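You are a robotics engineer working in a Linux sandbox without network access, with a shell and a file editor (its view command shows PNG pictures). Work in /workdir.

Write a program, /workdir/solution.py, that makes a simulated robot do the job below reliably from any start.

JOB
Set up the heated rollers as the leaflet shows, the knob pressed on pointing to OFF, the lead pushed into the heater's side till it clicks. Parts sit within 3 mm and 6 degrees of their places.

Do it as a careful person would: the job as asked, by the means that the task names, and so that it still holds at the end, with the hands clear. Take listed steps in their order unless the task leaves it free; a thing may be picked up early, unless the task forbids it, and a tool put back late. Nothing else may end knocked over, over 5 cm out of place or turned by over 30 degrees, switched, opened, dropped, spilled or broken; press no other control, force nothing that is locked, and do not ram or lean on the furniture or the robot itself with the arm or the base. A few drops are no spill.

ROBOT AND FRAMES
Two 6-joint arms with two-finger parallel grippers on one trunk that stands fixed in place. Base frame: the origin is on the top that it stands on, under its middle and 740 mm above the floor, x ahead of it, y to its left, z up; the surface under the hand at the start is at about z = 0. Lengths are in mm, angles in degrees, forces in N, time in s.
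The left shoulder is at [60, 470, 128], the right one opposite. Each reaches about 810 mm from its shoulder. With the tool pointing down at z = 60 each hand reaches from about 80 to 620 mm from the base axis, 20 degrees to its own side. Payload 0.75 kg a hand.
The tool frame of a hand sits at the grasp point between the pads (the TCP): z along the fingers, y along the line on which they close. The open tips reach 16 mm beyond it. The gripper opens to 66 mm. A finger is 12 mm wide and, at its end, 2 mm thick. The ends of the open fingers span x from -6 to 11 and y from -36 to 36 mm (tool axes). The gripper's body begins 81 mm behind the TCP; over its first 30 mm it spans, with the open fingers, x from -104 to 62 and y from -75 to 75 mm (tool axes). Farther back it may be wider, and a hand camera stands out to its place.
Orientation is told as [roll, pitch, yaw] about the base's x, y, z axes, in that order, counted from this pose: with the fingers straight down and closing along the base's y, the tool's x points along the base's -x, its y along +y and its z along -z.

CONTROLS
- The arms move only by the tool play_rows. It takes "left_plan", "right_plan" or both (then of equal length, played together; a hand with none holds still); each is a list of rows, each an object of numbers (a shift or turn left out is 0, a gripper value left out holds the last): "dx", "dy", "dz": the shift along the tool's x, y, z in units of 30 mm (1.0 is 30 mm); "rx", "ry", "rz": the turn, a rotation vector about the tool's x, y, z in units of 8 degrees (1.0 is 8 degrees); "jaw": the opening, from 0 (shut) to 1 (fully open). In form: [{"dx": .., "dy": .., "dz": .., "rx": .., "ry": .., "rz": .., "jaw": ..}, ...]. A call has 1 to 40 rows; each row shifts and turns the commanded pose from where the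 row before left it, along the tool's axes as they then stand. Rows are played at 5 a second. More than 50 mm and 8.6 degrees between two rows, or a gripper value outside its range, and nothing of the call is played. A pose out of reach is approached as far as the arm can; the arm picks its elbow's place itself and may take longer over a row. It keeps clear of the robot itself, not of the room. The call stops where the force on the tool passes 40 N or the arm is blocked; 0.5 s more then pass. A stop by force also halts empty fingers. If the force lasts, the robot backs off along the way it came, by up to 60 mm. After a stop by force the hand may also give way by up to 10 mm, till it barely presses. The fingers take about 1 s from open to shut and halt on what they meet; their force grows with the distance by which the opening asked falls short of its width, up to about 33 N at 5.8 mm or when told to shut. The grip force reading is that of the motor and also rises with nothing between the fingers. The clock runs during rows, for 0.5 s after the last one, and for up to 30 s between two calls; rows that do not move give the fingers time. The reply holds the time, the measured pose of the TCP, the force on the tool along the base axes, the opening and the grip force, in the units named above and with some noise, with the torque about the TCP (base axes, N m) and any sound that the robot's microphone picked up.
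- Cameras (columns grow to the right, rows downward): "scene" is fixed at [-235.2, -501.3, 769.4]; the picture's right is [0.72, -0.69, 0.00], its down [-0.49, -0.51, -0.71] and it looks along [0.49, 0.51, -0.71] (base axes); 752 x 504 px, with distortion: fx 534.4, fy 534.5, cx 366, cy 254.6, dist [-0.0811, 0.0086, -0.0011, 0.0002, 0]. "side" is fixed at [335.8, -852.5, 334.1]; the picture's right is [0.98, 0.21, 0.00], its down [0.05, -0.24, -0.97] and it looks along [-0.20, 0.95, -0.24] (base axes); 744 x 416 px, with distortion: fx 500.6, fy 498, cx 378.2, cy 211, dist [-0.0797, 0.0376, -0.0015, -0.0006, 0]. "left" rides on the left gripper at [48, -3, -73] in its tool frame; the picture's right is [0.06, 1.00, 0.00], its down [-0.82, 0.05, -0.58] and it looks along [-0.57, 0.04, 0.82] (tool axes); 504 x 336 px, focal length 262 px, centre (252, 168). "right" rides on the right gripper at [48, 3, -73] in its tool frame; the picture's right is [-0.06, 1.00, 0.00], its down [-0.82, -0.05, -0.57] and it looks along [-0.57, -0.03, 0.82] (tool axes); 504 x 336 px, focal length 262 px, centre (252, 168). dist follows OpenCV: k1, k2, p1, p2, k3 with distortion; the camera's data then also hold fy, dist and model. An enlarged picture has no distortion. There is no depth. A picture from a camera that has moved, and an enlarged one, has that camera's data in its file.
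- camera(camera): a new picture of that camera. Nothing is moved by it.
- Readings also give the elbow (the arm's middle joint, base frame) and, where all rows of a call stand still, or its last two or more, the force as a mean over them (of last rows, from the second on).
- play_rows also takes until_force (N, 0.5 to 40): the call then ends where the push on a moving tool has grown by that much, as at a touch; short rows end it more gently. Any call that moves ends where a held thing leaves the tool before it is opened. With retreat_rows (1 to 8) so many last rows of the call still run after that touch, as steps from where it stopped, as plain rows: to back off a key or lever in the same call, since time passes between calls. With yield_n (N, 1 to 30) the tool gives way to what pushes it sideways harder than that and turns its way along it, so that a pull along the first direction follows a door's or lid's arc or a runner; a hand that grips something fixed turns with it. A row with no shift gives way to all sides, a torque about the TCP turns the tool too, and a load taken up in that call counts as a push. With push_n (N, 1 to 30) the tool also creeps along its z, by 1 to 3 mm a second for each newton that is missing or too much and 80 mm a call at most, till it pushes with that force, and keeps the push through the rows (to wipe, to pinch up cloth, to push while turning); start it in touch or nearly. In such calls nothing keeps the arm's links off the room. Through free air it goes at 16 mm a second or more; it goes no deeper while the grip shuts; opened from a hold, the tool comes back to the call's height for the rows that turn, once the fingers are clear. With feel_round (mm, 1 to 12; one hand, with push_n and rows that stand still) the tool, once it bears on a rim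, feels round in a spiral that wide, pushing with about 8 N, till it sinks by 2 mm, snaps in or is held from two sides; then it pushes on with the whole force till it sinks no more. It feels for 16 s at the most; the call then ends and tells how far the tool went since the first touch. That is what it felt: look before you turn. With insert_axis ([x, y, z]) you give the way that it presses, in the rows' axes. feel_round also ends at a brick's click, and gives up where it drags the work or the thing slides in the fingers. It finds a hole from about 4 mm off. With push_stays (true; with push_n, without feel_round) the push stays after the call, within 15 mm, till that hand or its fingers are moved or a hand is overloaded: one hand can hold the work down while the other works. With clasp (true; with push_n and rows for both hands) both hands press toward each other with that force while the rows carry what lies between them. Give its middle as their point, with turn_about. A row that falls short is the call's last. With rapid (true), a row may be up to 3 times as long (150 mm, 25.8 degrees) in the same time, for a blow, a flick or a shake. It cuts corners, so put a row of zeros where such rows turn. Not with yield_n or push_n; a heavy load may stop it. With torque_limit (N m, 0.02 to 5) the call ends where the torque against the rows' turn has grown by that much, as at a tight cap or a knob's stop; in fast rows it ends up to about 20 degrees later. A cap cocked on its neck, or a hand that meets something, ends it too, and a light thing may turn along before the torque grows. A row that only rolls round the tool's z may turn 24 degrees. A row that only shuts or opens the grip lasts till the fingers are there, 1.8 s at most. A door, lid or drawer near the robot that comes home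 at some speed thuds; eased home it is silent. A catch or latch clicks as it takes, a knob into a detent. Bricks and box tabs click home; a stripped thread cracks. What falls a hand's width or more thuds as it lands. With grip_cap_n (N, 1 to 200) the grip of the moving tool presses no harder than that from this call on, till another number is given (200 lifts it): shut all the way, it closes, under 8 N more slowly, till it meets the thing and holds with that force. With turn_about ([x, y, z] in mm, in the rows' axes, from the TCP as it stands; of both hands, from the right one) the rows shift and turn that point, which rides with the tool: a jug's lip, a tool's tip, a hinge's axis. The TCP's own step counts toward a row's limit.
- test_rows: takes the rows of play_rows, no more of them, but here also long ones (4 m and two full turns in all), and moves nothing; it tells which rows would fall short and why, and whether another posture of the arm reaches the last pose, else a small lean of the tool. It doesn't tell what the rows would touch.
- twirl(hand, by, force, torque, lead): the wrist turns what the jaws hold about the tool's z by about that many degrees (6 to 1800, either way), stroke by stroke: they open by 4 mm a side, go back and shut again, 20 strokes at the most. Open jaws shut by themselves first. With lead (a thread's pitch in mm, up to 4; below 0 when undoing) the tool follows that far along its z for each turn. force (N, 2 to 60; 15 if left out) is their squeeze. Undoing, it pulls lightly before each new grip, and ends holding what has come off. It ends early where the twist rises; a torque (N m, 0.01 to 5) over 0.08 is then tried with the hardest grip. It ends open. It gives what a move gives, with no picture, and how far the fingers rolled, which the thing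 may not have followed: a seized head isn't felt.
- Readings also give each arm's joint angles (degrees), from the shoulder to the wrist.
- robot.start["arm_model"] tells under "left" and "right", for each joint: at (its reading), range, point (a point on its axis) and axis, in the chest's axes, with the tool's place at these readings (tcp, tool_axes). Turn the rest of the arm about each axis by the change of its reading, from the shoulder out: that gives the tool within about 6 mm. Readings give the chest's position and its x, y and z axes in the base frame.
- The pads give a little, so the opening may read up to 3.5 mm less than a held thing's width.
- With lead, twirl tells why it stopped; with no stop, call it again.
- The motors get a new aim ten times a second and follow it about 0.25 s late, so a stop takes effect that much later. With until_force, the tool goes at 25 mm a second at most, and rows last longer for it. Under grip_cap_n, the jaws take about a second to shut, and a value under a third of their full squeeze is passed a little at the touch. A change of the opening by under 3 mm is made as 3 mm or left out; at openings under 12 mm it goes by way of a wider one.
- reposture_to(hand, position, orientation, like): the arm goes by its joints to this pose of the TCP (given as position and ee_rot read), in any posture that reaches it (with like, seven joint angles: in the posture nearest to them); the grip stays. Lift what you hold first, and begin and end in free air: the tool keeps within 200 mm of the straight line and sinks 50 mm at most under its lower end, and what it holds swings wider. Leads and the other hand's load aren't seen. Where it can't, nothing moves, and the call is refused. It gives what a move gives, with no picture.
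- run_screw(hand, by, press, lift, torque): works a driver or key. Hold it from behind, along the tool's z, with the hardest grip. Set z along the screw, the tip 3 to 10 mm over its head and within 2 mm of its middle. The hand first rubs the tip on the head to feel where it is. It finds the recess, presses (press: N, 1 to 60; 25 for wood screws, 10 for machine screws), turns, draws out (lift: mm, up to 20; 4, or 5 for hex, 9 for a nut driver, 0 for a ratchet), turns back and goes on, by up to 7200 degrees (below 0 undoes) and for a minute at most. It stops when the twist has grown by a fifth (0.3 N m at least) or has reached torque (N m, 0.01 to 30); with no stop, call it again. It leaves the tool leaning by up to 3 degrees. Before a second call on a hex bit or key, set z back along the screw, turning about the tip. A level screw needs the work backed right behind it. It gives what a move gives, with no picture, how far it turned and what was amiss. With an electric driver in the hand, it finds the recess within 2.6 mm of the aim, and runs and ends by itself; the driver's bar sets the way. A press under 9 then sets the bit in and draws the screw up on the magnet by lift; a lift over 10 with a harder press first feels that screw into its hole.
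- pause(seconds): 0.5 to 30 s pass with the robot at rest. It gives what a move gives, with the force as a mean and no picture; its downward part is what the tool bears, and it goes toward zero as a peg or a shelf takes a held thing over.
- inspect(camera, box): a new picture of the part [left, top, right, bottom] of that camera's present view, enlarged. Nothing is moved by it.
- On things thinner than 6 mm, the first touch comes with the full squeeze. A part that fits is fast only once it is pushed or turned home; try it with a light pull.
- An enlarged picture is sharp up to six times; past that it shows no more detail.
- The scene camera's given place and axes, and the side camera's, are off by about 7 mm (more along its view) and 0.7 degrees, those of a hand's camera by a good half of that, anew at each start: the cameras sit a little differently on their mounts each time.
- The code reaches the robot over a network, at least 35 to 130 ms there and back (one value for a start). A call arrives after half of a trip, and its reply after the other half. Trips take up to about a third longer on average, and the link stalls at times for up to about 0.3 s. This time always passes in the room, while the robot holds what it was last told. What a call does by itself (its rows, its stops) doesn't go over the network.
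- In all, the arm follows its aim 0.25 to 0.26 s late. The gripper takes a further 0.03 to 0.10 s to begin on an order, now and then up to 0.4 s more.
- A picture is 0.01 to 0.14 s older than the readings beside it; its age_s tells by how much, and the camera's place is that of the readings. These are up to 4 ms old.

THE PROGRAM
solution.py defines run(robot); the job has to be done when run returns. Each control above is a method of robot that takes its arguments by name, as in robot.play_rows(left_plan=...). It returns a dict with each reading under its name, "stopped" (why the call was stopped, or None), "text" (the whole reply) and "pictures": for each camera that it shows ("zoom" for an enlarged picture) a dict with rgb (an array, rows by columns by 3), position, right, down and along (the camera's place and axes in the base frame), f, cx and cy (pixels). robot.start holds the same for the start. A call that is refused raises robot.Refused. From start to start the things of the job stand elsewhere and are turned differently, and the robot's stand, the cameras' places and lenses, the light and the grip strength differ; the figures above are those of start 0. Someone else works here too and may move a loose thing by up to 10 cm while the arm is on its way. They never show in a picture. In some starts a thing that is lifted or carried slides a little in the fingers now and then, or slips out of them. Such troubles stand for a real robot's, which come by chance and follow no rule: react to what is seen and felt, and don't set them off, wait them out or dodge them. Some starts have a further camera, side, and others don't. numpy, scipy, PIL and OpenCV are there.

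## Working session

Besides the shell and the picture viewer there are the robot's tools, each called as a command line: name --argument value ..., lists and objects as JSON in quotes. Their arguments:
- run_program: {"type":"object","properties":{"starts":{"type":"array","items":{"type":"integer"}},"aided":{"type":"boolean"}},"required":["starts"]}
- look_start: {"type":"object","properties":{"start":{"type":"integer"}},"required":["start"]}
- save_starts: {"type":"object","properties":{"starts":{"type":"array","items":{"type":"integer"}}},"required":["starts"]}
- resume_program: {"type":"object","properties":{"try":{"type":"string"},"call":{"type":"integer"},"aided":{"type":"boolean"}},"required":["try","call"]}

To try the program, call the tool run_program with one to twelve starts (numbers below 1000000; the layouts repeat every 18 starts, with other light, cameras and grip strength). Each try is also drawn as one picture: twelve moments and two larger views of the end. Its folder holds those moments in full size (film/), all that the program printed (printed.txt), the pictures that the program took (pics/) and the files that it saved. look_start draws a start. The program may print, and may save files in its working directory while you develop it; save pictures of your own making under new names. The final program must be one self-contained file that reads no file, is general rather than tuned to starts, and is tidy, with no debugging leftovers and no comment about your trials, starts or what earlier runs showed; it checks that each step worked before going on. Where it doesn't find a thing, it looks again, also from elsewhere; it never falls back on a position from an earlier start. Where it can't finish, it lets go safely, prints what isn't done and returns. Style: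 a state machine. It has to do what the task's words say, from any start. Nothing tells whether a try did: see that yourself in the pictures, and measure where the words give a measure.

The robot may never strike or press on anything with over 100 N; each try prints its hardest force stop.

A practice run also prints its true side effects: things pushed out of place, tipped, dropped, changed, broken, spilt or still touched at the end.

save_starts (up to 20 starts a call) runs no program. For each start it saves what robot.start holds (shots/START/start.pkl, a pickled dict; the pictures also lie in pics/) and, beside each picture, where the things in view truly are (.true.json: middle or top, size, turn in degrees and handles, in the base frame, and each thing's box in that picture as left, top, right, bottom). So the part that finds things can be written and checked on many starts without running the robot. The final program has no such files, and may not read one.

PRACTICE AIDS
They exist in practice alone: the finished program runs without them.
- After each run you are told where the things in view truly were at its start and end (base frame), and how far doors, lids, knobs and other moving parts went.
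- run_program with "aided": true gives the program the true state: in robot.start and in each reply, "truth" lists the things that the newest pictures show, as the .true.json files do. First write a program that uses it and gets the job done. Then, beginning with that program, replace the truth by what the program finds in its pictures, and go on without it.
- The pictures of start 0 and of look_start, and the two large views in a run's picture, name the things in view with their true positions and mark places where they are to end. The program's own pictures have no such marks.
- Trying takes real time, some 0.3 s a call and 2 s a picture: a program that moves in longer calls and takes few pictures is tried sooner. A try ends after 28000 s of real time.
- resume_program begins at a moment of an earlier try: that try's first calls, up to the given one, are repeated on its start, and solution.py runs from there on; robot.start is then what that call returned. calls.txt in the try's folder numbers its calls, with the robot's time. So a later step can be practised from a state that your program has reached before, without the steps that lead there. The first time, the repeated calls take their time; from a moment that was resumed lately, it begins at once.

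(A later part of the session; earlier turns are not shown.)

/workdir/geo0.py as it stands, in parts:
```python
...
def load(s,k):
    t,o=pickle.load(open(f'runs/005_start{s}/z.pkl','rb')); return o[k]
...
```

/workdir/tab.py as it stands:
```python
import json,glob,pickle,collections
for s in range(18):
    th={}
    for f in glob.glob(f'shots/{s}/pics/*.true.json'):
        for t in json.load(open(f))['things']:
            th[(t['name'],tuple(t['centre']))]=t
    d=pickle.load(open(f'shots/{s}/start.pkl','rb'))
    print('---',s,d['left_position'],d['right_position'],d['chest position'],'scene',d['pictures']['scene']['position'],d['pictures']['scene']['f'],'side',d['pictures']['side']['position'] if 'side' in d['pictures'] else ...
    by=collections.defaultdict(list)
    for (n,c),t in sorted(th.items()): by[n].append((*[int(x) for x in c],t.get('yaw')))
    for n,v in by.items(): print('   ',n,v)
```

```bash
cd /workdir && cat vis.py kin.py exp_base.py && cat runs/007_start7/solution.py | head -150
```

```text
import numpy as np, cv2
from scipy.spatial.transform import Rotation as Rot
def rv(v): return cv2.Rodrigues(np.asarray(v,float))[0]
HALF=0.5
class View:
    def __init__(s,p):
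        s.rgb=p['rgb']; s.p=np.array(p['position'],float)
        s.R=Rot.from_matrix(np.c_[p['right'],p['down'],p['along']]).as_matrix()
        s.f=np.array([p['f'],p.get('fy',p['f'])]); s.c=np.array([p['cx'],p['cy']])-HALF; s.k=p.get('dist')
        s.p0,s.R0=s.p.copy(),s.R.copy()
        s.im=cv2.GaussianBlur(s.rgb.astype(np.float32),(0,0),0.6)
    def project(s,P,p=None,R=None):
        q=(np.asarray(P,float)-(s.p if p is None else p))@(s.R if R is None else R)
        xy=q[...,:2]/np.maximum(q[...,2:],1)
        if s.k is not None:
            x,y=xy[...,0],xy[...,1];k=s.k;r2=np.minimum(x*x+y*y,1.5);g=1+k[0]*r2+k[1]*r2*r2
            xy=np.stack([x*g+2*k[2]*x*y+k[3]*(r2+2*x*x),y*g+k[2]*(r2+2*y*y)+2*k[3]*x*y],-1)
        return xy*s.f+s.c
    def ray(s,uv): 
        xy=(np.asarray(uv,float)-s.c)/s.f
        return np.concatenate([xy,np.ones(xy.shape[:-1]+(1,))],-1)@s.R.T
    def hit(s,uv,z,ax=2):
        d=s.ray(uv); return s.p+d*((z-s.p[ax])/d[...,ax:ax+1])
    def sample(s,uv):
        uv=uv.astype(np.float32)
        return cv2.remap(s.im,uv[...,0],uv[...,1],cv2.INTER_LINEAR,borderMode=cv2.BORDER_REPLICATE)
    def inside(s,uv,m=3):
        h,w=s.rgb.shape[:2]; return (uv[...,0]>m)&(uv[...,0]<w-1-m)&(uv[...,1]>m)&(uv[...,1]<h-1-m)
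def chans(c):
    r,g,b=c[...,0],c[...,1],c[...,2]; t=r+g+b+30
    L=np.log(t)
    return np.stack([(r-g)/t*4,(b-g)/t*5,(g-r)/t*4,((r+g)/2-b)/t*4,-L,L],-1)
PINK,PURPLE,TEAL,YELLOW,DARK,LIGHT=range(6)
def circle(c,r,n,ch):
    a=np.arange(n)*2*np.pi/n; N=np.c_[np.cos(a),np.sin(a),0*a]
    return np.c_[c+r*N,-N[:,1],N[:,0],0*a,N,0*a+ch]
def line(a,b,N,n,ch):
    a,b=np.array(a,float),np.array(b,float); t=(np.arange(n)[:,None]+.5)/n; T=(b-a)/np.linalg.norm(b-a)
    return np.c_[a+t*(b-a),np.tile(np.r_[T,N,ch],(n,1))]
def hidden(eye,P,cyl):
    cyl=np.asarray(cyl,float); d=eye-P
    dz=np.where(np.abs(d[:,2:3])<1e-6,1e-6,d[:,2:3])
    ta=(cyl[:,3]-P[:,2:3])/dz; tb=(cyl[:,4]-P[:,2:3])/dz
    t0=np.maximum(np.minimum(ta,tb),0); t1=np.minimum(np.maximum(ta,tb),1)
    w=cyl[None,:,:2]-P[:,None,:2]
    t=np.clip((w*d[:,None,:2]).sum(-1)/((d[:,:2]**2).sum(1)[:,None]+1e-9),t0,t1)
    return ((t1>t0)&(np.linalg.norm(w-t[...,None]*d[:,None,:2],axis=-1)<cyl[:,2])).any(1)
def normals(v,S):
    uv=v.project(S[:,:3]); t=v.project(S[:,:3]+.1*S[:,3:6])-uv; o=v.project(S[:,:3]+.1*S[:,6:9])-uv
    n=np.c_[t[:,1],-t[:,0]]; n/=np.linalg.norm(n,axis=1)[:,None]+1e-9
    return uv,n*np.where((n*o).sum(1)<0,-1,1)[:,None]
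def find_edges(v,S,reach,thr=0.25):
    uv,n=normals(v,S); w=4
    t=np.arange(-2*reach-w,2*reach+w+1)*.5
    prof=v.sample(uv[:,None]+t[None,:,None]*n[:,None])
    i=np.arange(len(S)); c=chans(prof)[i,:,S[:,9].astype(int)]
    step=c[:,:-2*w]-c[:,2*w:]+c[:,2:-2*w+2]-c[:,2*w-2:-2]
    k=np.argmax(step*(1-.4*(t[w:-w]/reach)**2),1); s=step[i,k]/2
    seg=prof[i[:,None],k[:,None]+np.arange(2*w+1)]
    a=seg[:,0];b=seg[:,-1]; m=np.clip(((seg-b[:,None])*(a-b)[:,None]).sum(-1)/(((a-b)**2).sum(-1)[:,None]+1e-6),0,1)
    off=t[k]+.5*(m.sum(1)-.5)
    at=uv+off[:,None]*n
    return at,n,(s>thr)&v.inside(at)&v.inside(uv)
def fit_view(v,S,cyl,reaches=(8,5,3,2,2),sp=20,sr=.1):
    for reach in reaches:
        s=S[~hidden(v.p,S[:,:3],cyl)]
        at,n,ok=find_edges(v,s,reach); s,at,n=s[ok],at[ok],n[ok]
        for it in range(4):
            f=lambda e:((v.project(s[:,:3],v.p+e[:3],rv(e[3:])@v.R)-at)*n).sum(1)
            r=f(np.zeros(6)); Jm=np.stack([(f(e*1e-4)-r)/1e-4 for e in np.eye(6)],1)
            w=1/(1+(r/(reach/5))**2)**2
            e=-np.linalg.solve(Jm.T@(w[:,None]*Jm)+np.diag([1/sp**2]*3+[1/sr**2]*3),Jm.T@(w*r))
            v.p=v.p+e[:3]; v.R=rv(e[3:])@v.R
    return s,at,n,r
G=np.array([(-1,1),(-1,0),(-1,-1),(0,1),(0,-1),(1,1),(1,0),(1,-1)])*58.+[28,0]
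KIND=[2,2,2,1,1,0,0,0]
def coarse(v,H,span=40):
    ch=chans(cv2.GaussianBlur(v.im,(0,0),1.5)); m=np.clip((ch[...,:3]-.3)*2,0,1); m[...,1]*=ch[...,1]>ch[...,0]; m[...,0]*=ch[...,1]<ch[...,0]
    S=np.concatenate([circle(H+np.r_[g,50],[19,15.5,12.5][k],12,k) for g,k in zip(G,KIND)])
    best=(-1,)
    d=np.arange(-span,span+1,2)*v.f[0]/262; D=np.stack(np.meshgrid(d,d),-1).reshape(-1,1,2)
    for a in np.radians([-6,-3,0,3,6]):
        R=v.R@rv([0,0,a]); uv=v.project(S[:,:3],v.p,R)+D; ok=v.inside(uv,0); u=np.where(ok[...,None],uv+.5,0).astype(int)
        sc=(m[u[...,1],u[...,0],S[:,9].astype(int)]*ok).sum(1); k=sc.argmax()
        if sc[k]>best[0]: best=(sc[k],uv[k],ok[k])
    _,uv,ok=best; a=np.c_[(uv[ok]-v.c)/v.f,np.ones(ok.sum())]; b=S[ok,:3]-v.p
    v.R=Rot.align_vectors(b/np.linalg.norm(b,axis=1)[:,None],a/np.linalg.norm(a,axis=1)[:,None])[0].as_matrix()
def draw(v,pts,scale=2,cols=((0,255,0),(255,0,0),(255,255,0),(0,255,255))):
    im=cv2.resize(v.rgb,None,fx=scale,fy=scale,interpolation=cv2.INTER_CUBIC)
    for P,c in zip(pts,cols):
        for u in P:
            x,y=np.round((u+.5)*scale-.5).astype(int)
            if 0<=x<im.shape[1]-1 and 0<=y<im.shape[0]-1: im[y:y+1+(scale>1),x:x+1+(scale>1)]=c
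    return im
import numpy as np
from scipy.spatial.transform import Rotation as Rot
J=[0,1,3,4,5,6]
def rv(v):
    return Rot.from_rotvec(v).as_matrix()
class Kin:
    def __init__(s,st,h):
        m=st['arm_model'][h]
        s.at=np.radians(np.array(m['at'])[J]); c=np.array([0,0,128.])
        s.pt=np.array(m['point'])[J]+c; s.ax=np.array(m['axis'])[J]; s.ax/=np.linalg.norm(s.ax,axis=1)[:,None]
        s.tcp=np.array(m['tcp'])+c; s.R=Rot.from_matrix(np.array(m['tool_axes']).T).as_matrix()
    def chain(s,q):
        R=np.eye(3);t=np.zeros(3);P=[];A=[]
        for i in range(6):
            P.append(R@s.pt[i]+t);A.append(R@s.ax[i])
            Ri=rv(s.ax[i]*(q[i]-s.at[i])); t=t+R@(s.pt[i]-Ri@s.pt[i]); R=R@Ri
        return R@s.tcp+t,R@s.R,np.array(P),np.array(A)
    def fk(s,q): return s.chain(q)[:2]
    def ik(s,p,R,q):
        q=q.copy()
        for i in range(30):
            t,Q,P,A=s.chain(q); Jm=np.r_[np.cross(A,t-P).T,A.T*200]
            e=np.r_[p-t,Rot.from_matrix(R@Q.T).as_rotvec()*200]
            q+=np.linalg.solve(Jm.T@Jm+np.eye(6),Jm.T@e)
            if np.abs(e).max()<1e-3: break
        return q,np.abs(e).max()
import pickle, time, numpy as np
from scipy.spatial.transform import Rotation as Rot
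DOWN=np.diag([-1.,1,-1])
LOG=[]
def rot_of(e): return Rot.from_euler('xyz',e,degrees=True).as_matrix()@DOWN
def eul_of(R): return Rot.from_matrix(R@DOWN).as_euler('xyz',degrees=True)
def ori(yaw,tilt=0,roll=0): return Rot.from_euler('ZYX',[yaw,-tilt,roll],degrees=True).as_matrix()@DOWN
class Rb:
    def __init__(s,robot):
        s.r=robot; s.last=robot.start
        s.cmd={h:(np.array(robot.start[h+'_position']),rot_of(robot.start[h+'_ee_rot'])) for h in('left','right')}
        s.tag=''
    def call(s,n,**k):
        try: r=getattr(s.r,n)(**k)
        except s.r.Refused as e:
            LOG.append((s.tag,n,k,{'text':'REFUSED '+str(e)},dict(s.cmd))); return None
        if 'time' in r: s.last=r
        LOG.append((s.tag,n,k,r,dict(s.cmd))); return r
    def rows(s,h,way,step=30,turn=8):
        p,R=s.cmd[h]; out=[]
        for P,Q in way:
            P=np.array(P,float); Q=R if Q is None else Q
            w=Rot.from_matrix(R.T@Q).as_rotvec(degrees=True)
            n=int(max(1,np.ceil(np.linalg.norm(P-p)/step),np.ceil(np.linalg.norm(w)/turn)))
            d=(P-p)/n
            for i in range(n):
                l=R.T@d/30; v=w/n/8
                out.append(dict(dx=l[0],dy=l[1],dz=l[2],rx=v[0],ry=v[1],rz=v[2]))
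                R=R@Rot.from_rotvec(w/n,degrees=True).as_matrix()
            p=P
        s.cmd[h]=(p,R)
        return [{a:float(b) for a,b in o.items()} for o in out]
    def go(s,h,P,Q=None,step=30,hold=0,**k):
        return s.path(h,[(P,Q)],step,hold,**k)
    def path(s,h,way,step=30,hold=0,**k):
        rows=s.rows(h,way,step)+[dict(dx=0.)]*hold
        for i in range(0,len(rows),40): r=s.call('play_rows',**{h+'_plan':rows[i:i+40]},**k)
        return r
    def jaw(s,h,mm,**k): return s.call('play_rows',**{h+'_plan':[dict(jaw=mm/66)]},**k)
    def pos(s,h): return np.array(s.last[h+'_position'])
    def save(s): pickle.dump((s.r.start,LOG),open('log.pkl','wb'))
import pickle, time, numpy as np
from scipy.spatial.transform import Rotation as Rot
DOWN=np.diag([-1.,1,-1])
LOG=[]
def rot_of(e): return Rot.from_euler('xyz',e,degrees=True).as_matrix()@DOWN
def eul_of(R): return Rot.from_matrix(R@DOWN).as_euler('xyz',degrees=True)
def ori(yaw,tilt=0,roll=0): return Rot.from_euler('ZYX',[yaw,-tilt,roll],degrees=True).as_matrix()@DOWN
class Rb:
    def __init__(s,robot):
        s.r=robot; s.last=robot.start
        s.cmd={h:(np.array(robot.start[h+'_position']),rot_of(robot.start[h+'_ee_rot'])) for h in('left','right')}
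        s.tag=''
    def call(s,n,**k):
        try: r=getattr(s.r,n)(**k)
        except s.r.Refused as e:
            LOG.append((s.tag,n,k,{'text':'REFUSED '+str(e)},dict(s.cmd))); return None
        if 'time' in r: s.last=r
        LOG.append((s.tag,n,k,r,dict(s.cmd))); return r
    def rows(s,h,way,step=30,turn=8):
        p,R=s.cmd[h]; out=[]
        for P,Q in way:
            P=np.array(P,float); Q=R if Q is None else Q
            w=Rot.from_matrix(R.T@Q).as_rotvec(degrees=True)
            n=int(max(1,np.ceil(np.linalg.norm(P-p)/step),np.ceil(np.linalg.norm(w)/turn)))
            d=(P-p)/n
            for i in range(n):
                l=R.T@d/30; v=w/n/8
                out.append(dict(dx=l[0],dy=l[1],dz=l[2],rx=v[0],ry=v[1],rz=v[2]))
                R=R@Rot.from_rotvec(w/n,degrees=True).as_matrix()
            p=P
        s.cmd[h]=(p,R)
        return [{a:float(b) for a,b in o.items()} for o in out]
    def go(s,h,P,Q=None,step=30,hold=0,**k):
        return s.path(h,[(P,Q)],step,hold,**k)
    def path(s,h,way,step=30,hold=0,**k):
        rows=s.rows(h,way,step)+[dict(dx=0.)]*hold
        for i in range(0,len(rows),40): r=s.call('play_rows',**{h+'_plan':rows[i:i+40]},**k)
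        return r
    def jaw(s,h,mm,**k): return s.call('play_rows',**{h+'_plan':[dict(jaw=mm/66)]},**k)
    def pos(s,h): return np.array(s.last[h+'_position'])
    def save(s): pickle.dump((s.r.start,LOG),open('log.pkl','wb'))
from PIL import Image
def Rx(a): return Rot.from_rotvec([a,0,0]).as_matrix()
def Ry(a): return Rot.from_rotvec([0,a,0]).as_matrix()
def Rz(a): return Rot.from_rotvec([0,0,a]).as_matrix()
R0=np.array([[0,0,1],[0,1,0],[-1,0,0.]])
def fk(S,q):
    A=Rz(q[0]); B=A@Ry(q[1]+q[2]-np.pi/2); R=B@Rx(q[3])@Ry(q[4])@Rx(q[5])@R0
    return S+A@Ry(q[1])@[59.55,0,300]+B[:,0]*300+199.75*R[:,2],R
def ik(S,p,R):
    w=p-199.75*R[:,2]-S; q1=np.arctan2(w[1],w[0]); r=np.hypot(*w[:2]); d=np.linalg.norm(w); a=np.hypot(59.55,300); o=np.arctan2(59.55,300)
    q3=np.pi-np.arccos((a*a+9e4-d*d)/(600*a))+o; q2=np.arctan2(r,w[2])-np.arccos((a*a+d*d-9e4)/(2*a*d))-o
    M=(Rz(q1)@Ry(q2+q3-np.pi/2)).T@R@R0.T
    return np.array([q1,q2,q3,np.arctan2(M[1,0],-M[2,0]),np.arccos(M[0,0]),np.arctan2(M[0,1],M[0,2])])
def proj(p,P):
    d=np.array(P,float)-p['position']
    x=d@p['right']/(d@p['along']); y=d@p['down']/(d@p['along'])
    k=p['dist']; r2=x*x+y*y; g=1+k[0]*r2+k[1]*r2*r2
    return np.array([p['cx']+p['f']*x*g,p['cy']+p.get('fy',p['f'])*y*g]), d@p['along']
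def run(robot):
    b=Rb(robot); rng=np.random.default_rng(1)
    b.go('left',[250,330,250])
    for h,sg in(('right',-1),('left',1)):
        S=np.array([60,470*sg,128.]); az=-sg*55; u=np.array([np.cos(np.radians(az)),np.sin(np.radians(az)),0])
        at=lambda r,z:S*[1,1,0]+r*u+[0,0,z]
        b.go(h,at(330,230),ori(az))
        b.tag='repo'; b.call('reposture_to',hand=h,position=list(at(330,230)),orientation=[0,0,az]); b.cmd[h]=(at(330,230),ori(az))
        for r,z,t in((250,190,0),(400,190,0),(510,190,0),(620,200,35)):
            b.tag='mv'; b.go(h,at(r,z),ori(az,t)); q=ik(S,*b.cmd[h])
            b.tag='db'
            for d in(2,-1,-2,1,2,1.7,1.4,1.1,.8,.5): b.go(h,*fk(S,q+np.radians(d)*np.array([1,1,-1,1,1,1])),hold=1 if abs(d)==2 else 0)
        if h=='right':
            P=at(400,220);Q=ori(az,10);q=ik(S,P,Q)
            for i in range(8):
                b.tag='loop'; b.path(h,[(P+rng.uniform(-1,1,3)*[90,90,30],ori(az+rng.uniform(-40,40)*(i<4),10+rng.uniform(-10,20)*(i<4))),fk(S,q-np.radians(2)*np.array([1,1,-1,1,1,1]))])
                b.tag='drift'; b.go(h,P,Q,hold=1)
            b.tag='grip'
            for g in(66,35,10):
                b.jaw(h,g); b.call('camera',camera=h)
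            b.jaw(h,40)
            p=robot.start['pictures']['side']; P=np.array([300,-130,180.]); a=np.degrees(np.arctan2(*(P-p['position'])[1::-1]))
            for y in(a,a-90):
                b.go(h,P,ori(y)); c,z=proj(p,P+[0,0,90]); e=135*p['f']/z
                b.call('inspect',camera='side',box=[int(c[0]-e),int(max(0,c[1]-e)),int(c[0]+e),int(c[1]+e)])
        b.tag='mv'; b.go(h,[250,sg*330,250],DOWN)
    b.save()
```

View /workdir/start0/pics/000_scene.png

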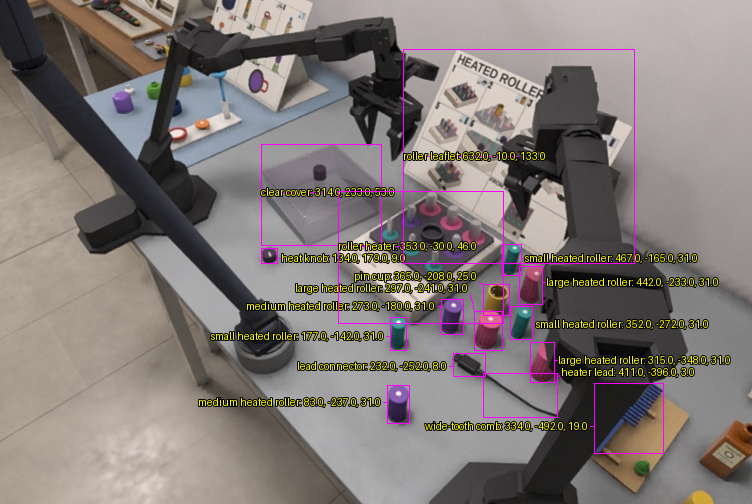

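```bash
cd /workdir && python3 tab.py; cat geo3.py; cat mont.py; python3 -c "
import json;d=json.load(open('shots/0/pics/000_scene.true.json'));print(json.dumps(d)[:1500])"; ls shots/0/pics; ls v | head -50
```

```text
--- 0 [343.3, 80.7, 229.6] [324.8, -262.1, 281.5] [-0.0, -0.1, 128.1] scene [-235.2 -501.3  769.4] 534.4 side [ 335.8 -852.5  334.1] 261.7 261.7 [60.0, 470.0, 0.0] [60.0, -470.0, 0.0]
    clear cover [(314, 233, 53, -98.0)]
    heat knob [(134, 179, 9, 162.0)]
    heater lead [(411, -396, 3, None)]
    large heated roller [(297, -241, 31, 76.0), (315, -348, 31, 55.0), (442, -233, 31, -61.0)]
    lead connector [(232, -252, 8, 9.0)]
    medium heated roller [(83, -237, 31, 108.0), (273, -180, 31, -72.0)]
    pin cup [(365, -208, 25, -98.0)]
    roller heater [(353, -30, 46, -90.0)]
    roller leaflet [(632, -10, 133, -90.0)]
    small heated roller [(177, -142, 31, -103.0), (352, -272, 31, 88.0), (467, -165, 31, -106.0)]
    wide-tooth comb [(334, -492, 19, -90.0)]
--- 1 [339.2, 94.4, 230.3] [355.9, -217.7, 231.2] [-0.0, 0.0, 127.9] scene [-233.   581.   780.5] 588.0 side [  50.3 -815.7  372.3] 261.7 261.7 [60.0, 470.0, 0.0] [60.0, -470.0, 0.0]
    clear cover [(284, 333, 53, 168.0)]
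    heat knob [(91, -6, 9, -14.0)]
    heater lead [(210, -314, 3, None)]
    large heated roller [(131, -71, 31, -153.0), (142, -181, 31, 0.0), (261, -243, 31, 100.0)]
    lead connector [(51, -146, 8, 1.0)]
    mains plug [(475, -294, 21, -89.0)]
    medium heated roller [(80, -246, 31, 74.0), (389, -230, 31, 91.0)]
    pin cup [(435, -132, 25, -63.0)]
    roller heater [(303, 20, 46, -90.0)]
    roller leaflet [(582, 40, 133, -90.0)]
    small heated roller [(334, -170, 31, -86.0), (343, -329, 31, 71.0), (353, -128, 31, 90.0)]
--- 2 [309.5, 170.2, 231.0] [327.2, -131.6, 230.7] [-0.1, 0.2, 128.0] scene [ 439.9  289.5 1042.5] 559.9 side [-267.7 -489.6  525.8] 261.7 261.7 [60.0, 470.0, 0.0] [60.0, -470.0, 0.0]
    clear cover [(303, 383, 53, -10.0)]
    heat knob [(170, 188, 9, -132.0)]
    heater lead [(400, -257, 4, None)]
    large heated roller [(254, -192, 31, 97.0), (423, -114, 31, 96.0), (435, -260, 31, 98.0)]
    lead connector [(253, -99, 8, 0.0)]
    medium heated roller [(156, -249, 31, 104.0), (313, -128, 31, -105.0)]
    pin cup [(124, 76, 25, -22.0)]
    roller heater [(353, 70, 46, -90.0)]
    roller leaflet [(623, 109, 133, -86.0)]
    small heated roller [(75, -129, 31, 123.0), (420, -181, 31, -97.0), (479, -81, 31, 163.0)]
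    wide-tooth comb [(334, -392, 19, -90.0)]
--- 3 [271.7, 96.6, 285.2] [260.9, -122.8, 286.1] [-0.0, -0.2, 127.9] scene [-105.4 -558.7 1079.3] 641.1 side [ 506.8 -649.8  469.8] 261.7 261.7 [60.0, 470.0, 0.0] [60.0, -470.0, 0.0]
    clear cover [(382, 294, 53, 89.0)]
    heat knob [(188, 262, 9, -160.0)]
    heater lead [(436, -276, 3, None)]
    large heated roller [(131, 62, 31, -30.0), (315, -179, 31, 93.0), (380, -112, 31, -115.0)]
    lead connector [(298, -93, 8, -5.0)]
    medium heated roller [(80, -145, 31, 99.0), (391, -185, 31, 110.0)]
    pin cup [(112, 231, 25, 119.0)]
    roller heater [(353, 70, 46, -90.0)]
    roller leaflet [(618, 161, 133, -93.0)]
    small heated roller [(107, -43, 31, 179.0), (459, -198, 31, 87.0), (511, -156, 31, 149.0)]
    wide-tooth comb [(334, -392, 19, -90.0)]
--- 4 [327.5, 130.4, 230.5] [311.2, -166.5, 278.3] [-0.2, -0.2, 127.9] scene [-414.4 -497.2 1169.7] 626.9 side [-296.5 -650.9  460.8] 261.7 261.7 [60.0, 470.0, 0.0] [60.0, -470.0, 0.0]
    clear cover [(337, 393, 53, -20.0)]
    heat knob [(134, 231, 9, 84.0)]
    heater lead [(308, -370, 3, None)]
    large heated roller [(91, -118, 31, 122.0), (231, -130, 31, 140.0), (290, -209, 31, 97.0)]
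    lead connector [(174, -184, 8, -7.0)]
    medium heated roller [(15, -144, 31, 88.0), (52, -219, 31, 102.0)]
    pin cup [(87, 22, 25, 7.0)]
    roller heater [(303, 20, 46, -90.0)]
    roller leaflet [(583, 21, 133, -90.0)]
    small heated roller [(351, -196, 31, 124.0), (356, -125, 31, 49.0), (404, -202, 31, -159.0)]
    wide-tooth comb [(284, -442, 19, -90.0)]
--- 5 [346.3, 66.2, 229.6] [283.5, -211.6, 295.1] [0.3, 0.1, 127.8] scene [ 466.3 -950.3  846.1] 641.1 side [-235.6 1027.5  444.5] 261.7 261.7 [60.0, 470.0, 0.0] [60.0, -470.0, 0.0]
    clear cover [(306, 219, 53, -92.0)]
    heat knob [(124, 7, 9, 38.0)]
    heater lead [(364, -411, 3, None)]
    large heated roller [(310, -277, 31, 98.0), (358, -187, 31, 141.0), (435, -177, 31, -98.0)]
    lead connector [(178, -318, 8, 17.0)]
    medium heated roller [(116, -284, 31, 155.0), (430, -264, 31, 83.0)]
    pin cup [(124, -83, 25, -73.0)]
    roller heater [(303, -30, 46, -90.0)]
    roller leaflet [(582, -10, 133, -90.0)]
    small heated roller [(138, -213, 31, -145.0), (222, -205, 31, 18.0), (274, -216, 31, 24.0)]
    wide-tooth comb [(284, -492, 19, -90.0)]
--- 6 [344.7, 73.4, 229.6] [297.1, -190.3, 268.9] [0.1, -0.1, 128.0] scene [-237.  -419.1  649.4] 546.8 side [  353.8 -1067.6   459.7] 261.7 261.7 [60.0, 470.0, 0.0] [60.0, -470.0, 0.0]
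    clear cover [(280, 319, 53, -83.0)]
    heat knob [(83, 262, 9, 20.0)]
    heater lead [(341, -292, 3, None)]
    large heated roller [(94, 175, 31, -80.0), (322, -145, 31, 89.0), (406, -81, 31, 6.0)]
    lead connector [(189, -120, 8, -1.0)]
    medium heated roller [(85, 94, 31, 82.0), (308, -226, 31, 70.0)]
    pin cup [(91, -185, 25, 17.0)]
    roller heater [(303, 70, 46, -90.0)]
    roller leaflet [(571, 46, 133, -89.0)]
    small heated roller [(125, 27, 31, 41.0), (242, -77, 31, 94.0), (392, -238, 31, 67.0)]
    wide-tooth comb [(284, -392, 19, -90.0)]
--- 7 [340.6, 89.9, 229.7] [376.2, -235.2, 231.6] [0.0, 0.0, 127.9] scene [ -96.3 -440.1  791.6] 540.7 side [ 614.9 -728.7  468.5] 261.7 261.7 [60.0, 470.0, 0.0] [60.0, -470.0, 0.0]
    clear cover [(340, 338, 53, -78.0)]
    heat knob [(176, 92, 9, 137.0)]
    heater lead [(383, -341, 3, None)]
    large heated roller [(293, -265, 31, 91.0), (323, -140, 31, -139.0), (394, -189, 31, 87.0)]
    lead connector [(247, -156, 8, -6.0)]
    medium heated roller [(175, -316, 31, 24.0), (525, -118, 31, 33.0)]
    pin cup [(187, -130, 25, 36.0)]
    roller heater [(353, 20, 46, -90.0)]
    small heated roller [(116, -135, 31, 40.0), (128, -233, 31, 120.0), (534, -185, 31, 66.0)]
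    wide-tooth comb [(334, -442, 19, -90.0)]
    wooden rest [(333, -465, 8, -90.0)]
--- 8 [341.2, 88.6, 253.3] [349.7, -291.0, 273.7] [-0.1, 0.2, 128.1] scene [-552.6 1072.2 1215.3] 641.1 side [-353.9 -572.8  489.1] 261.7 261.7 [60.0, 470.0, 0.0] [60.0, -470.0, 0.0]
    clear cover [(199, 279, 53, -132.0)]
    heat knob [(131, 26, 9, -133.0)]
    heater lead [(310, -315, 4, None)]
    large heated roller [(91, -286, 31, -6.0), (165, -177, 31, -174.0), (470, -150, 31, -39.0)]
    lead connector [(89, -218, 8, 5.0)]
    mains plug [(523, -333, 21, -85.0)]
    medium heated roller [(188, -250, 31, 116.0), (318, -195, 31, 61.0)]
    pin cup [(123, -41, 25, 125.0)]
    roller heater [(353, 20, 46, -90.0)]
    small heated roller [(265, -251, 31, 174.0), (409, -191, 31, 130.0), (468, -313, 31, 105.0)]
    wide-tooth comb [(334, -442, 19, -90.0)]
--- 9 [330.7, 121.8, 230.4] [325.8, -135.2, 255.5] [0.1, 0.0, 128.1] scene [-182.5 -347.9  874.7] 583.8 side [-148.7 1600.4  816.2] 261.7 261.7 [60.0, 470.0, 0.0] [60.0, -470.0, 0.0]
    clear cover [(283, 354, 53, 27.0)]
    heat knob [(90, 177, 9, 120.0)]
    heater lead [(432, -268, 3, None)]
    large heated roller [(285, -244, 31, 91.0), (312, -96, 31, 67.0), (373, -160, 31, 73.0)]
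    lead connector [(244, -146, 8, 14.0)]
    medium heated roller [(189, -192, 31, 32.0), (511, -158, 31, 97.0)]
    pin cup [(144, 96, 25, 79.0)]
    roller heater [(353, 70, 46, -90.0)]
    roller leaflet [(618, 133, 133, -92.0)]
    small heated roller [(103, -105, 31, -50.0), (292, -155, 31, -13.0), (458, -167, 31, -17.0)]
    wide-tooth comb [(334, -392, 19, -90.0)]
--- 10 [309.0, 170.5, 231.2] [322.6, -142.1, 230.9] [-0.1, -0.1, 128.0] scene [-128.7 -328.9  788.7] 532.7 side [ 59.2 851.  447.1] 261.7 261.7 [60.0, 470.0, 0.0] [60.0, -470.0, 0.0]
    clear cover [(368, 338, 53, -87.0)]
    heat knob [(99, 166, 9, -55.0)]
    heater lead [(381, -224, 3, None)]
    large heated roller [(91, 40, 31, 137.0), (299, -73, 31, 111.0), (503, -65, 31, 44.0)]
    lead connector [(213, -68, 8, 5.0)]
    medium heated roller [(267, -146, 31, 7.0), (423, -84, 31, 123.0)]
    pin cup [(172, 24, 25, 31.0)]
    roller heater [(353, 120, 46, -90.0)]
    small heated roller [(174, -251, 31, -9.0), (350, -216, 31, 60.0), (351, -15, 31, 7.0)]
    wide-tooth comb [(334, -342, 19, -90.0)]
    wooden rest [(333, -365, 8, -90.0)]
--- 11 [290.9, 200.4, 296.3] [341.6, -88.4, 230.3] [0.1, -0.1, 128.0] scene [-279.2 -451.8  618.8] 641.1 side [ 592.1 -972.   479.2] 261.7 261.7 [60.0, 470.0, 0.0] [60.0, -470.0, 0.0]
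    clear cover [(387, 433, 53, -160.0)]
    heat knob [(141, 251, 9, -105.0)]
    heater lead [(389, -255, 3, None)]
    large heated roller [(154, 102, 31, 102.0), (325, -200, 31, 81.0), (388, -46, 31, 133.0)]
    lead connector [(231, -89, 8, 1.0)]
    medium heated roller [(111, 18, 31, 168.0), (166, 40, 31, -108.0)]
    pin cup [(318, -72, 25, 75.0)]
    roller heater [(353, 120, 46, -90.0)]
    small heated roller [(162, -17, 31, -89.0), (379, -117, 31, 31.0), (456, -149, 31, 86.0)]
    wide-tooth comb [(334, -342, 19, -90.0)]
    wooden rest [(333, -365, 8, -90.0)]
--- 12 [325.7, 135.3, 271.0] [326.8, -132.5, 230.7] [0.0, -0.0, 128.0] scene [  66.1 -403.6  877.5] 620.7 side [  483.8 -1050.1   597.3] 261.7 261.7 [60.0, 470.0, 0.0] [60.0, -470.0, 0.0]
    clear cover [(366, 329, 53, -126.0)]
    heat knob [(197, 238, 9, 41.0)]
    heater lead [(426, -249, 3, None)]
    large heated roller [(82, 26, 31, 106.0), (162, -165, 31, 26.0), (483, -107, 31, -100.0)]
    lead connector [(278, -74, 8, -3.0)]
    medium heated roller [(291, -185, 31, 90.0), (408, -139, 31, 122.0)]
    pin cup [(154, 34, 25, -64.0)]
    roller heater [(353, 70, 46, -90.0)]
    roller leaflet [(630, 53, 133, -91.0)]
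    small heated roller [(326, -87, 31, 155.0), (331, -138, 31, 101.0), (452, -267, 31, 68.0)]
    wide-tooth comb [(334, -392, 19, -90.0)]
--- 13 [321.7, 145.1, 264.8] [327.8, -129.8, 271.7] [0.1, -0.1, 128.2] scene [ 406.3 -615.2  721.2] 529.4 side [ 28.1 959.1 508.8] 261.7 261.7 [60.0, 470.0, 0.0] [60.0, -470.0, 0.0]
    clear cover [(429, 387, 53, 36.0)]
    heat knob [(130, 202, 9, -71.0)]
    heater lead [(307, -309, 3, None)]
    large heated roller [(335, -186, 31, 108.0), (403, -108, 31, -101.0), (472, -95, 31, 103.0)]
    lead connector [(175, -114, 8, -11.0)]
    medium heated roller [(262, -254, 31, 91.0), (343, -110, 31, 22.0)]
    pin cup [(100, -131, 25, 73.0)]
    roller heater [(353, 70, 46, -90.0)]
    roller leaflet [(626, 72, 133, -92.0)]
    small heated roller [(171, 55, 31, 56.0), (199, -246, 31, -101.0), (246, -123, 31, 164.0)]
    wide-tooth comb [(334, -392, 19, -90.0)]
--- 14 [332.5, 115.9, 230.6] [306.7, -174.8, 259.1] [-0.1, 0.1, 128.1] scene [ 625.9 -838.6 1021.3] 641.1 side [-307.7 -564.5  449.8] 261.7 261.7 [60.0, 470.0, 0.0] [60.0, -470.0, 0.0]
    clear cover [(343, 321, 53, -159.0)]
    heat knob [(143, -1, 9, 59.0)]
    heater lead [(327, -342, 3, None)]
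    large heated roller [(285, -245, 31, 97.0), (342, -326, 31, 92.0), (413, -174, 31, -99.0)]
    lead connector [(103, -204, 8, 3.0)]
    medium heated roller [(192, -304, 31, -137.0), (470, -155, 31, 81.0)]
    pin cup [(180, -67, 25, 62.0)]
    roller heater [(353, 20, 46, -90.0)]
    roller leaflet [(619, 145, 133, -89.0)]
    small heated roller [(83, -92, 31, -102.0), (363, -385, 31, -179.0), (536, -230, 31, 88.0)]
    wide-tooth comb [(333, -442, 19, -90.0)]
--- 15 [273.0, 93.7, 286.2] [320.9, -146.6, 274.9] [-0.1, -0.0, 128.0] scene [ 96.1 899.6 662.1] 555.0 side [-362.9 -543.8  355.6] 261.7 261.7 [60.0, 470.0, 0.0] [60.0, -470.0, 0.0]
    clear cover [(308, 405, 53, 96.0)]
    heat knob [(189, 228, 9, 167.0)]
    heater lead [(393, -308, 3, None)]
    large heated roller [(39, -111, 31, 68.0), (146, 79, 31, 160.0), (415, -87, 31, 116.0)]
    lead connector [(236, -140, 8, 0.0)]
    medium heated roller [(161, -20, 31, 126.0), (511, -166, 31, 65.0)]
    pin cup [(321, -68, 25, 91.0)]
    roller heater [(353, 70, 46, -90.0)]
    small heated roller [(341, -135, 31, 50.0), (478, -92, 31, 21.0), (515, -257, 31, 121.0)]
    wide-tooth comb [(334, -392, 19, -90.0)]
    wooden rest [(333, -415, 8, -90.0)]
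--- 16 [279.0, 74.5, 268.6] [345.8, -233.2, 231.2] [-0.0, -0.1, 128.1] scene [-177.5 -387.4  792.6] 570.2 side [289.4 872.3 526.4] 261.7 261.7 [60.0, 470.0, 0.0] [60.0, -470.0, 0.0]
    clear cover [(386, 327, 53, 62.0)]
    heat knob [(155, 295, 9, -69.0)]
    heater lead [(396, -303, 3, None)]
    large heated roller [(126, 49, 31, -180.0), (138, -231, 31, 104.0), (367, -163, 31, -172.0)]
    lead connector [(243, -132, 8, -1.0)]
    medium heated roller [(171, -160, 31, 97.0), (360, -233, 31, 104.0)]
    pin cup [(329, -105, 25, -168.0)]
    roller heater [(353, 70, 46, -90.0)]
    small heated roller [(170, -77, 31, -127.0), (170, -26, 31, 38.0), (352, -280, 31, 89.0)]
    wide-tooth comb [(334, -392, 19, -90.0)]
    wooden rest [(333, -415, 8, -90.0)]
--- 17 [397.0, 282.2, 231.4] [337.1, -102.9, 230.3] [-0.0, -0.1, 127.9] scene [-214.2  808.1 1128.9] 641.1 side [-358.2 -465.3  411.3] 261.7 261.7 [60.0, 470.0, 0.0] [60.0, -470.0, 0.0]
    clear cover [(307, 394, 53, -151.0)]
    heat knob [(108, 179, 9, -75.0)]
    heater lead [(278, -206, 3, None)]
    large heated roller [(181, -37, 31, 69.0), (371, -125, 31, 95.0), (409, -29, 31, 81.0)]
    lead connector [(85, -81, 8, 14.0)]
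    mains plug [(532, -125, 21, -76.0)]
    medium heated roller [(257, -34, 31, -95.0), (304, -114, 31, 88.0)]
    pin cup [(493, -49, 25, 97.0)]
    roller heater [(353, 120, 46, -90.0)]
    roller leaflet [(632, 140, 133, -90.0)]
    small heated roller [(127, 94, 31, -67.0), (320, -23, 31, 90.0), (465, -227, 31, 114.0)]
exec(open('geo1.py').read().split("st,L=")[0].replace("x0=np.array([22,18.5,15.5,50.3,7.5,5,3,92,90,48.5])","x0=np.array([22.2,18.6,15.6,52.2,8.17,5.63,3.12,92,89.7,50.7])"))
CAM={}
for v in VS:
    fit_view(v,model(x0,v.H,v.p),cyls(v.H),(25,15,8,5,3,3),sp=2); CAM[v.name]=v
def get(s,cam,n):
    t,o=pickle.load(open(f'runs/005_start{s}/z.pkl','rb')); v=View(o[cam,n]); c=CAM[s,cam]; v.p=c.p-c.H; v.R=c.R
    v.T={x['name']:(np.array(x['centre'])-c.H,x.get('yaw')) for x in t}; return v
def tri(*obs):
    A=np.zeros((3,3));b=np.zeros(3)
    for v,uv in obs:
        d=v.ray(uv);d/=np.linalg.norm(d);M=np.eye(3)-np.outer(d,d);A+=M;b+=M@v.p
    return np.linalg.solve(A,b)
if __name__=='__main__':
    a=get(13,'scene','socket');b=get(7,'side','socket')
    print('outer',a.hit(np.array([(284,730),(393,741),(393,787),(284,772)])-[0,503],-102,1),b.hit(np.array([(325,1136),(407,1157),(406,1202),(326,1180)])-[0,1006],-102,1))
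    print('inner',a.hit(np.array([(288,734),(389,745),(389,783),(288,769)])-[0,503],-102,1))
    print(tri((a,(284,227)),(b,(325,130))))
    a=get(13,'scene','spindle');b=get(2,'scene','spindle')
    print('sp',tri((a,(1015-752,198)),(b,(1193-752,291))),'O',tri((a,(1209-752,236)),(b,(1072-752,458))))
    def box(lo,hi):
        E=[]
        for ax in range(3):
            for i in(0,1):
                for j in(0,1):
                    p=np.zeros((25,3));p[:,ax]=np.linspace(lo[ax],hi[ax],25);p[:,(ax+1)%3]=(lo,hi)[i][(ax+1)%3];p[:,(ax+2)%3]=(lo,hi)[j][(ax+2)%3];E.append(p)
        return np.concatenate(E)
    C=lambda r,z,c=(0,0):circle(np.r_[c,z],r,40,0)[:,:3]
    def show(s,cam,n,P,name=None,d=(0,0,0)):
        v=get(s,cam,n)
        if name: c,y=v.T[name]; P=P@rv([0,0,np.radians(y)]).T+c*[1,1,0]+d
        return draw(v,[v.project(P)],1)[:416]
    plug=np.r_[box((-11,-23,0),(11,11,16)),box((-7.5,11,3.5),(7.5,23,12.5))]
    ring=np.concatenate([C(23.5,64,(28,0)),C(19.5,64,(28,0)),C(23.5,52,(28,0)),box((-130,-102,0),(130,102,44)),C(3,44,(-108,-50))]+[C([11,8.5,6][k],z,g) for g,k in zip(G,KIND) for z in(52,86)])
    cov=np.r_[box((-94,-94,0),(94,94,86)),C(13,86),C(13,106)]
    mont([show(2,'scene','plug',plug,'lead connector'),show(7,'side','plug',plug,'lead connector'),show(7,'side','tray',ring),show(7,'side','large',np.r_[C(19,60.3),C(19,0),C(4,62)],'large heated roller'),show(7,'side','cover',cov,'clear cover'),show(13,'scene','cup',np.r_[C(18,50),C(15,50),C(18,0)],'pin cup')],'v/m.png',2)
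import sys
from PIL import Image, ImageDraw
def mont(files,out,cols=2,scale=1.0,label=True):
    ims=[Image.open(f).convert('RGB') if isinstance(f,str) else Image.fromarray(f) for f in files]
    ims=[i.resize((int(i.width*scale),int(i.height*scale)),Image.LANCZOS) if scale!=1 else i for i in ims]
    w=max(i.width for i in ims);h=max(i.height for i in ims)
    rows=(len(ims)+cols-1)//cols
    m=Image.new('RGB',(w*cols,h*rows))
    for k,i in enumerate(ims):
        m.paste(i,((k%cols)*w,(k//cols)*h))
        if label and isinstance(files[k],str):
            d=ImageDraw.Draw(m); t='/'.join(files[k].replace('/pics','').split('/')[-2:])
            d.rectangle([(k%cols)*w,(k//cols)*h+h-12,(k%cols)*w+6*len(t),(k//cols)*h+h],fill='black'); d.text(((k%cols)*w,(k//cols)*h+h-12),t,fill='yellow')
    m.save(out)
if __name__=='__main__':
    mont(sys.argv[4:],sys.argv[1],int(sys.argv[2]),float(sys.argv[3]))
{"time_s": 0.0, "things": [{"name": "large heated roller", "centre": [442.0, -233.0, 31.0], "size": [38.0, 38.0, 62.0], "yaw": -61.0, "tilt": 0, "foot_top_z": [0.0, 62.0], "box": [519, 266, 542, 304]}, {"name": "large heated roller", "centre": [315.0, -348.0, 31.0], "size": [38.0, 38.0, 62.0], "yaw": 55.0, "tilt": 0, "foot_top_z": [0.0, 62.0], "box": [530, 342, 554, 382]}, {"name": "large heated roller", "centre": [297.0, -241.0, 31.0], "size": [38.0, 38.0, 62.0], "yaw": 76.0, "tilt": 0, "foot_top_z": [0.0, 62.0], "box": [474, 311, 502, 350]}, {"name": "medium heated roller", "centre": [83.0, -237.0, 31.0], "size": [31.0, 31.0, 62.0], "yaw": 108.0, "tilt": 0, "foot_top_z": [0.0, 62.0], "box": [387, 385, 409, 423]}, {"name": "medium heated roller", "centre": [273.0, -180.0, 31.0], "size": [31.0, 31.0, 62.0], "yaw": -72.0, "tilt": 0, "foot_top_z": [0.0, 62.0], "box": [441, 299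, 463, 334]}, {"name": "small heated roller", "centre": [177.0, -142.0, 31.0], "size": [25.0, 25.0, 62.0], "yaw": -103.0, "tilt": 0, "foot_top_z": [0.0, 62.0], "box": [390, 317, 406, 350]}, {"name": "small heated roller", "centre": [467.0, -165.0, 31.0], "size": [25.0, 25.0, 62.0], "yaw": -106.0, "tilt": 0, "foot_top_z": [0.0, 62.0], "box": [502, 244, 521, 275]}, {"name": "small heated roller", "centre": [352.0, -272.0, 31.0], "size": [25.0, 25.0, 62.0], "yaw": 88.0, "tilt": 0, "foot_top_z": [0.0, 62.0], "box": [510, 306, 532, 339]}, {"name": "pin cup", "centre": [365.0, -208.0, 25.0], "size": [36.0, 36.0,
000_left.json
000_left.png
000_left.true.json
000_right.json
000_right.png
000_right.true.json
000_scene.json
000_scene.png
000_scene.true.json
000_side.json
000_side.png
000_side.true.json
geo0.pkl
m.png
m2.png
poses.pkl
scenes0.png
scenes1.png
scenes2.png
```

```bash
cd /workdir && python3 mont.py v/m.png 3 0.66 shots/{1,3,5,8,10,12,14,16,17}/pics/000_scene.png
```

```text
(no output)
```

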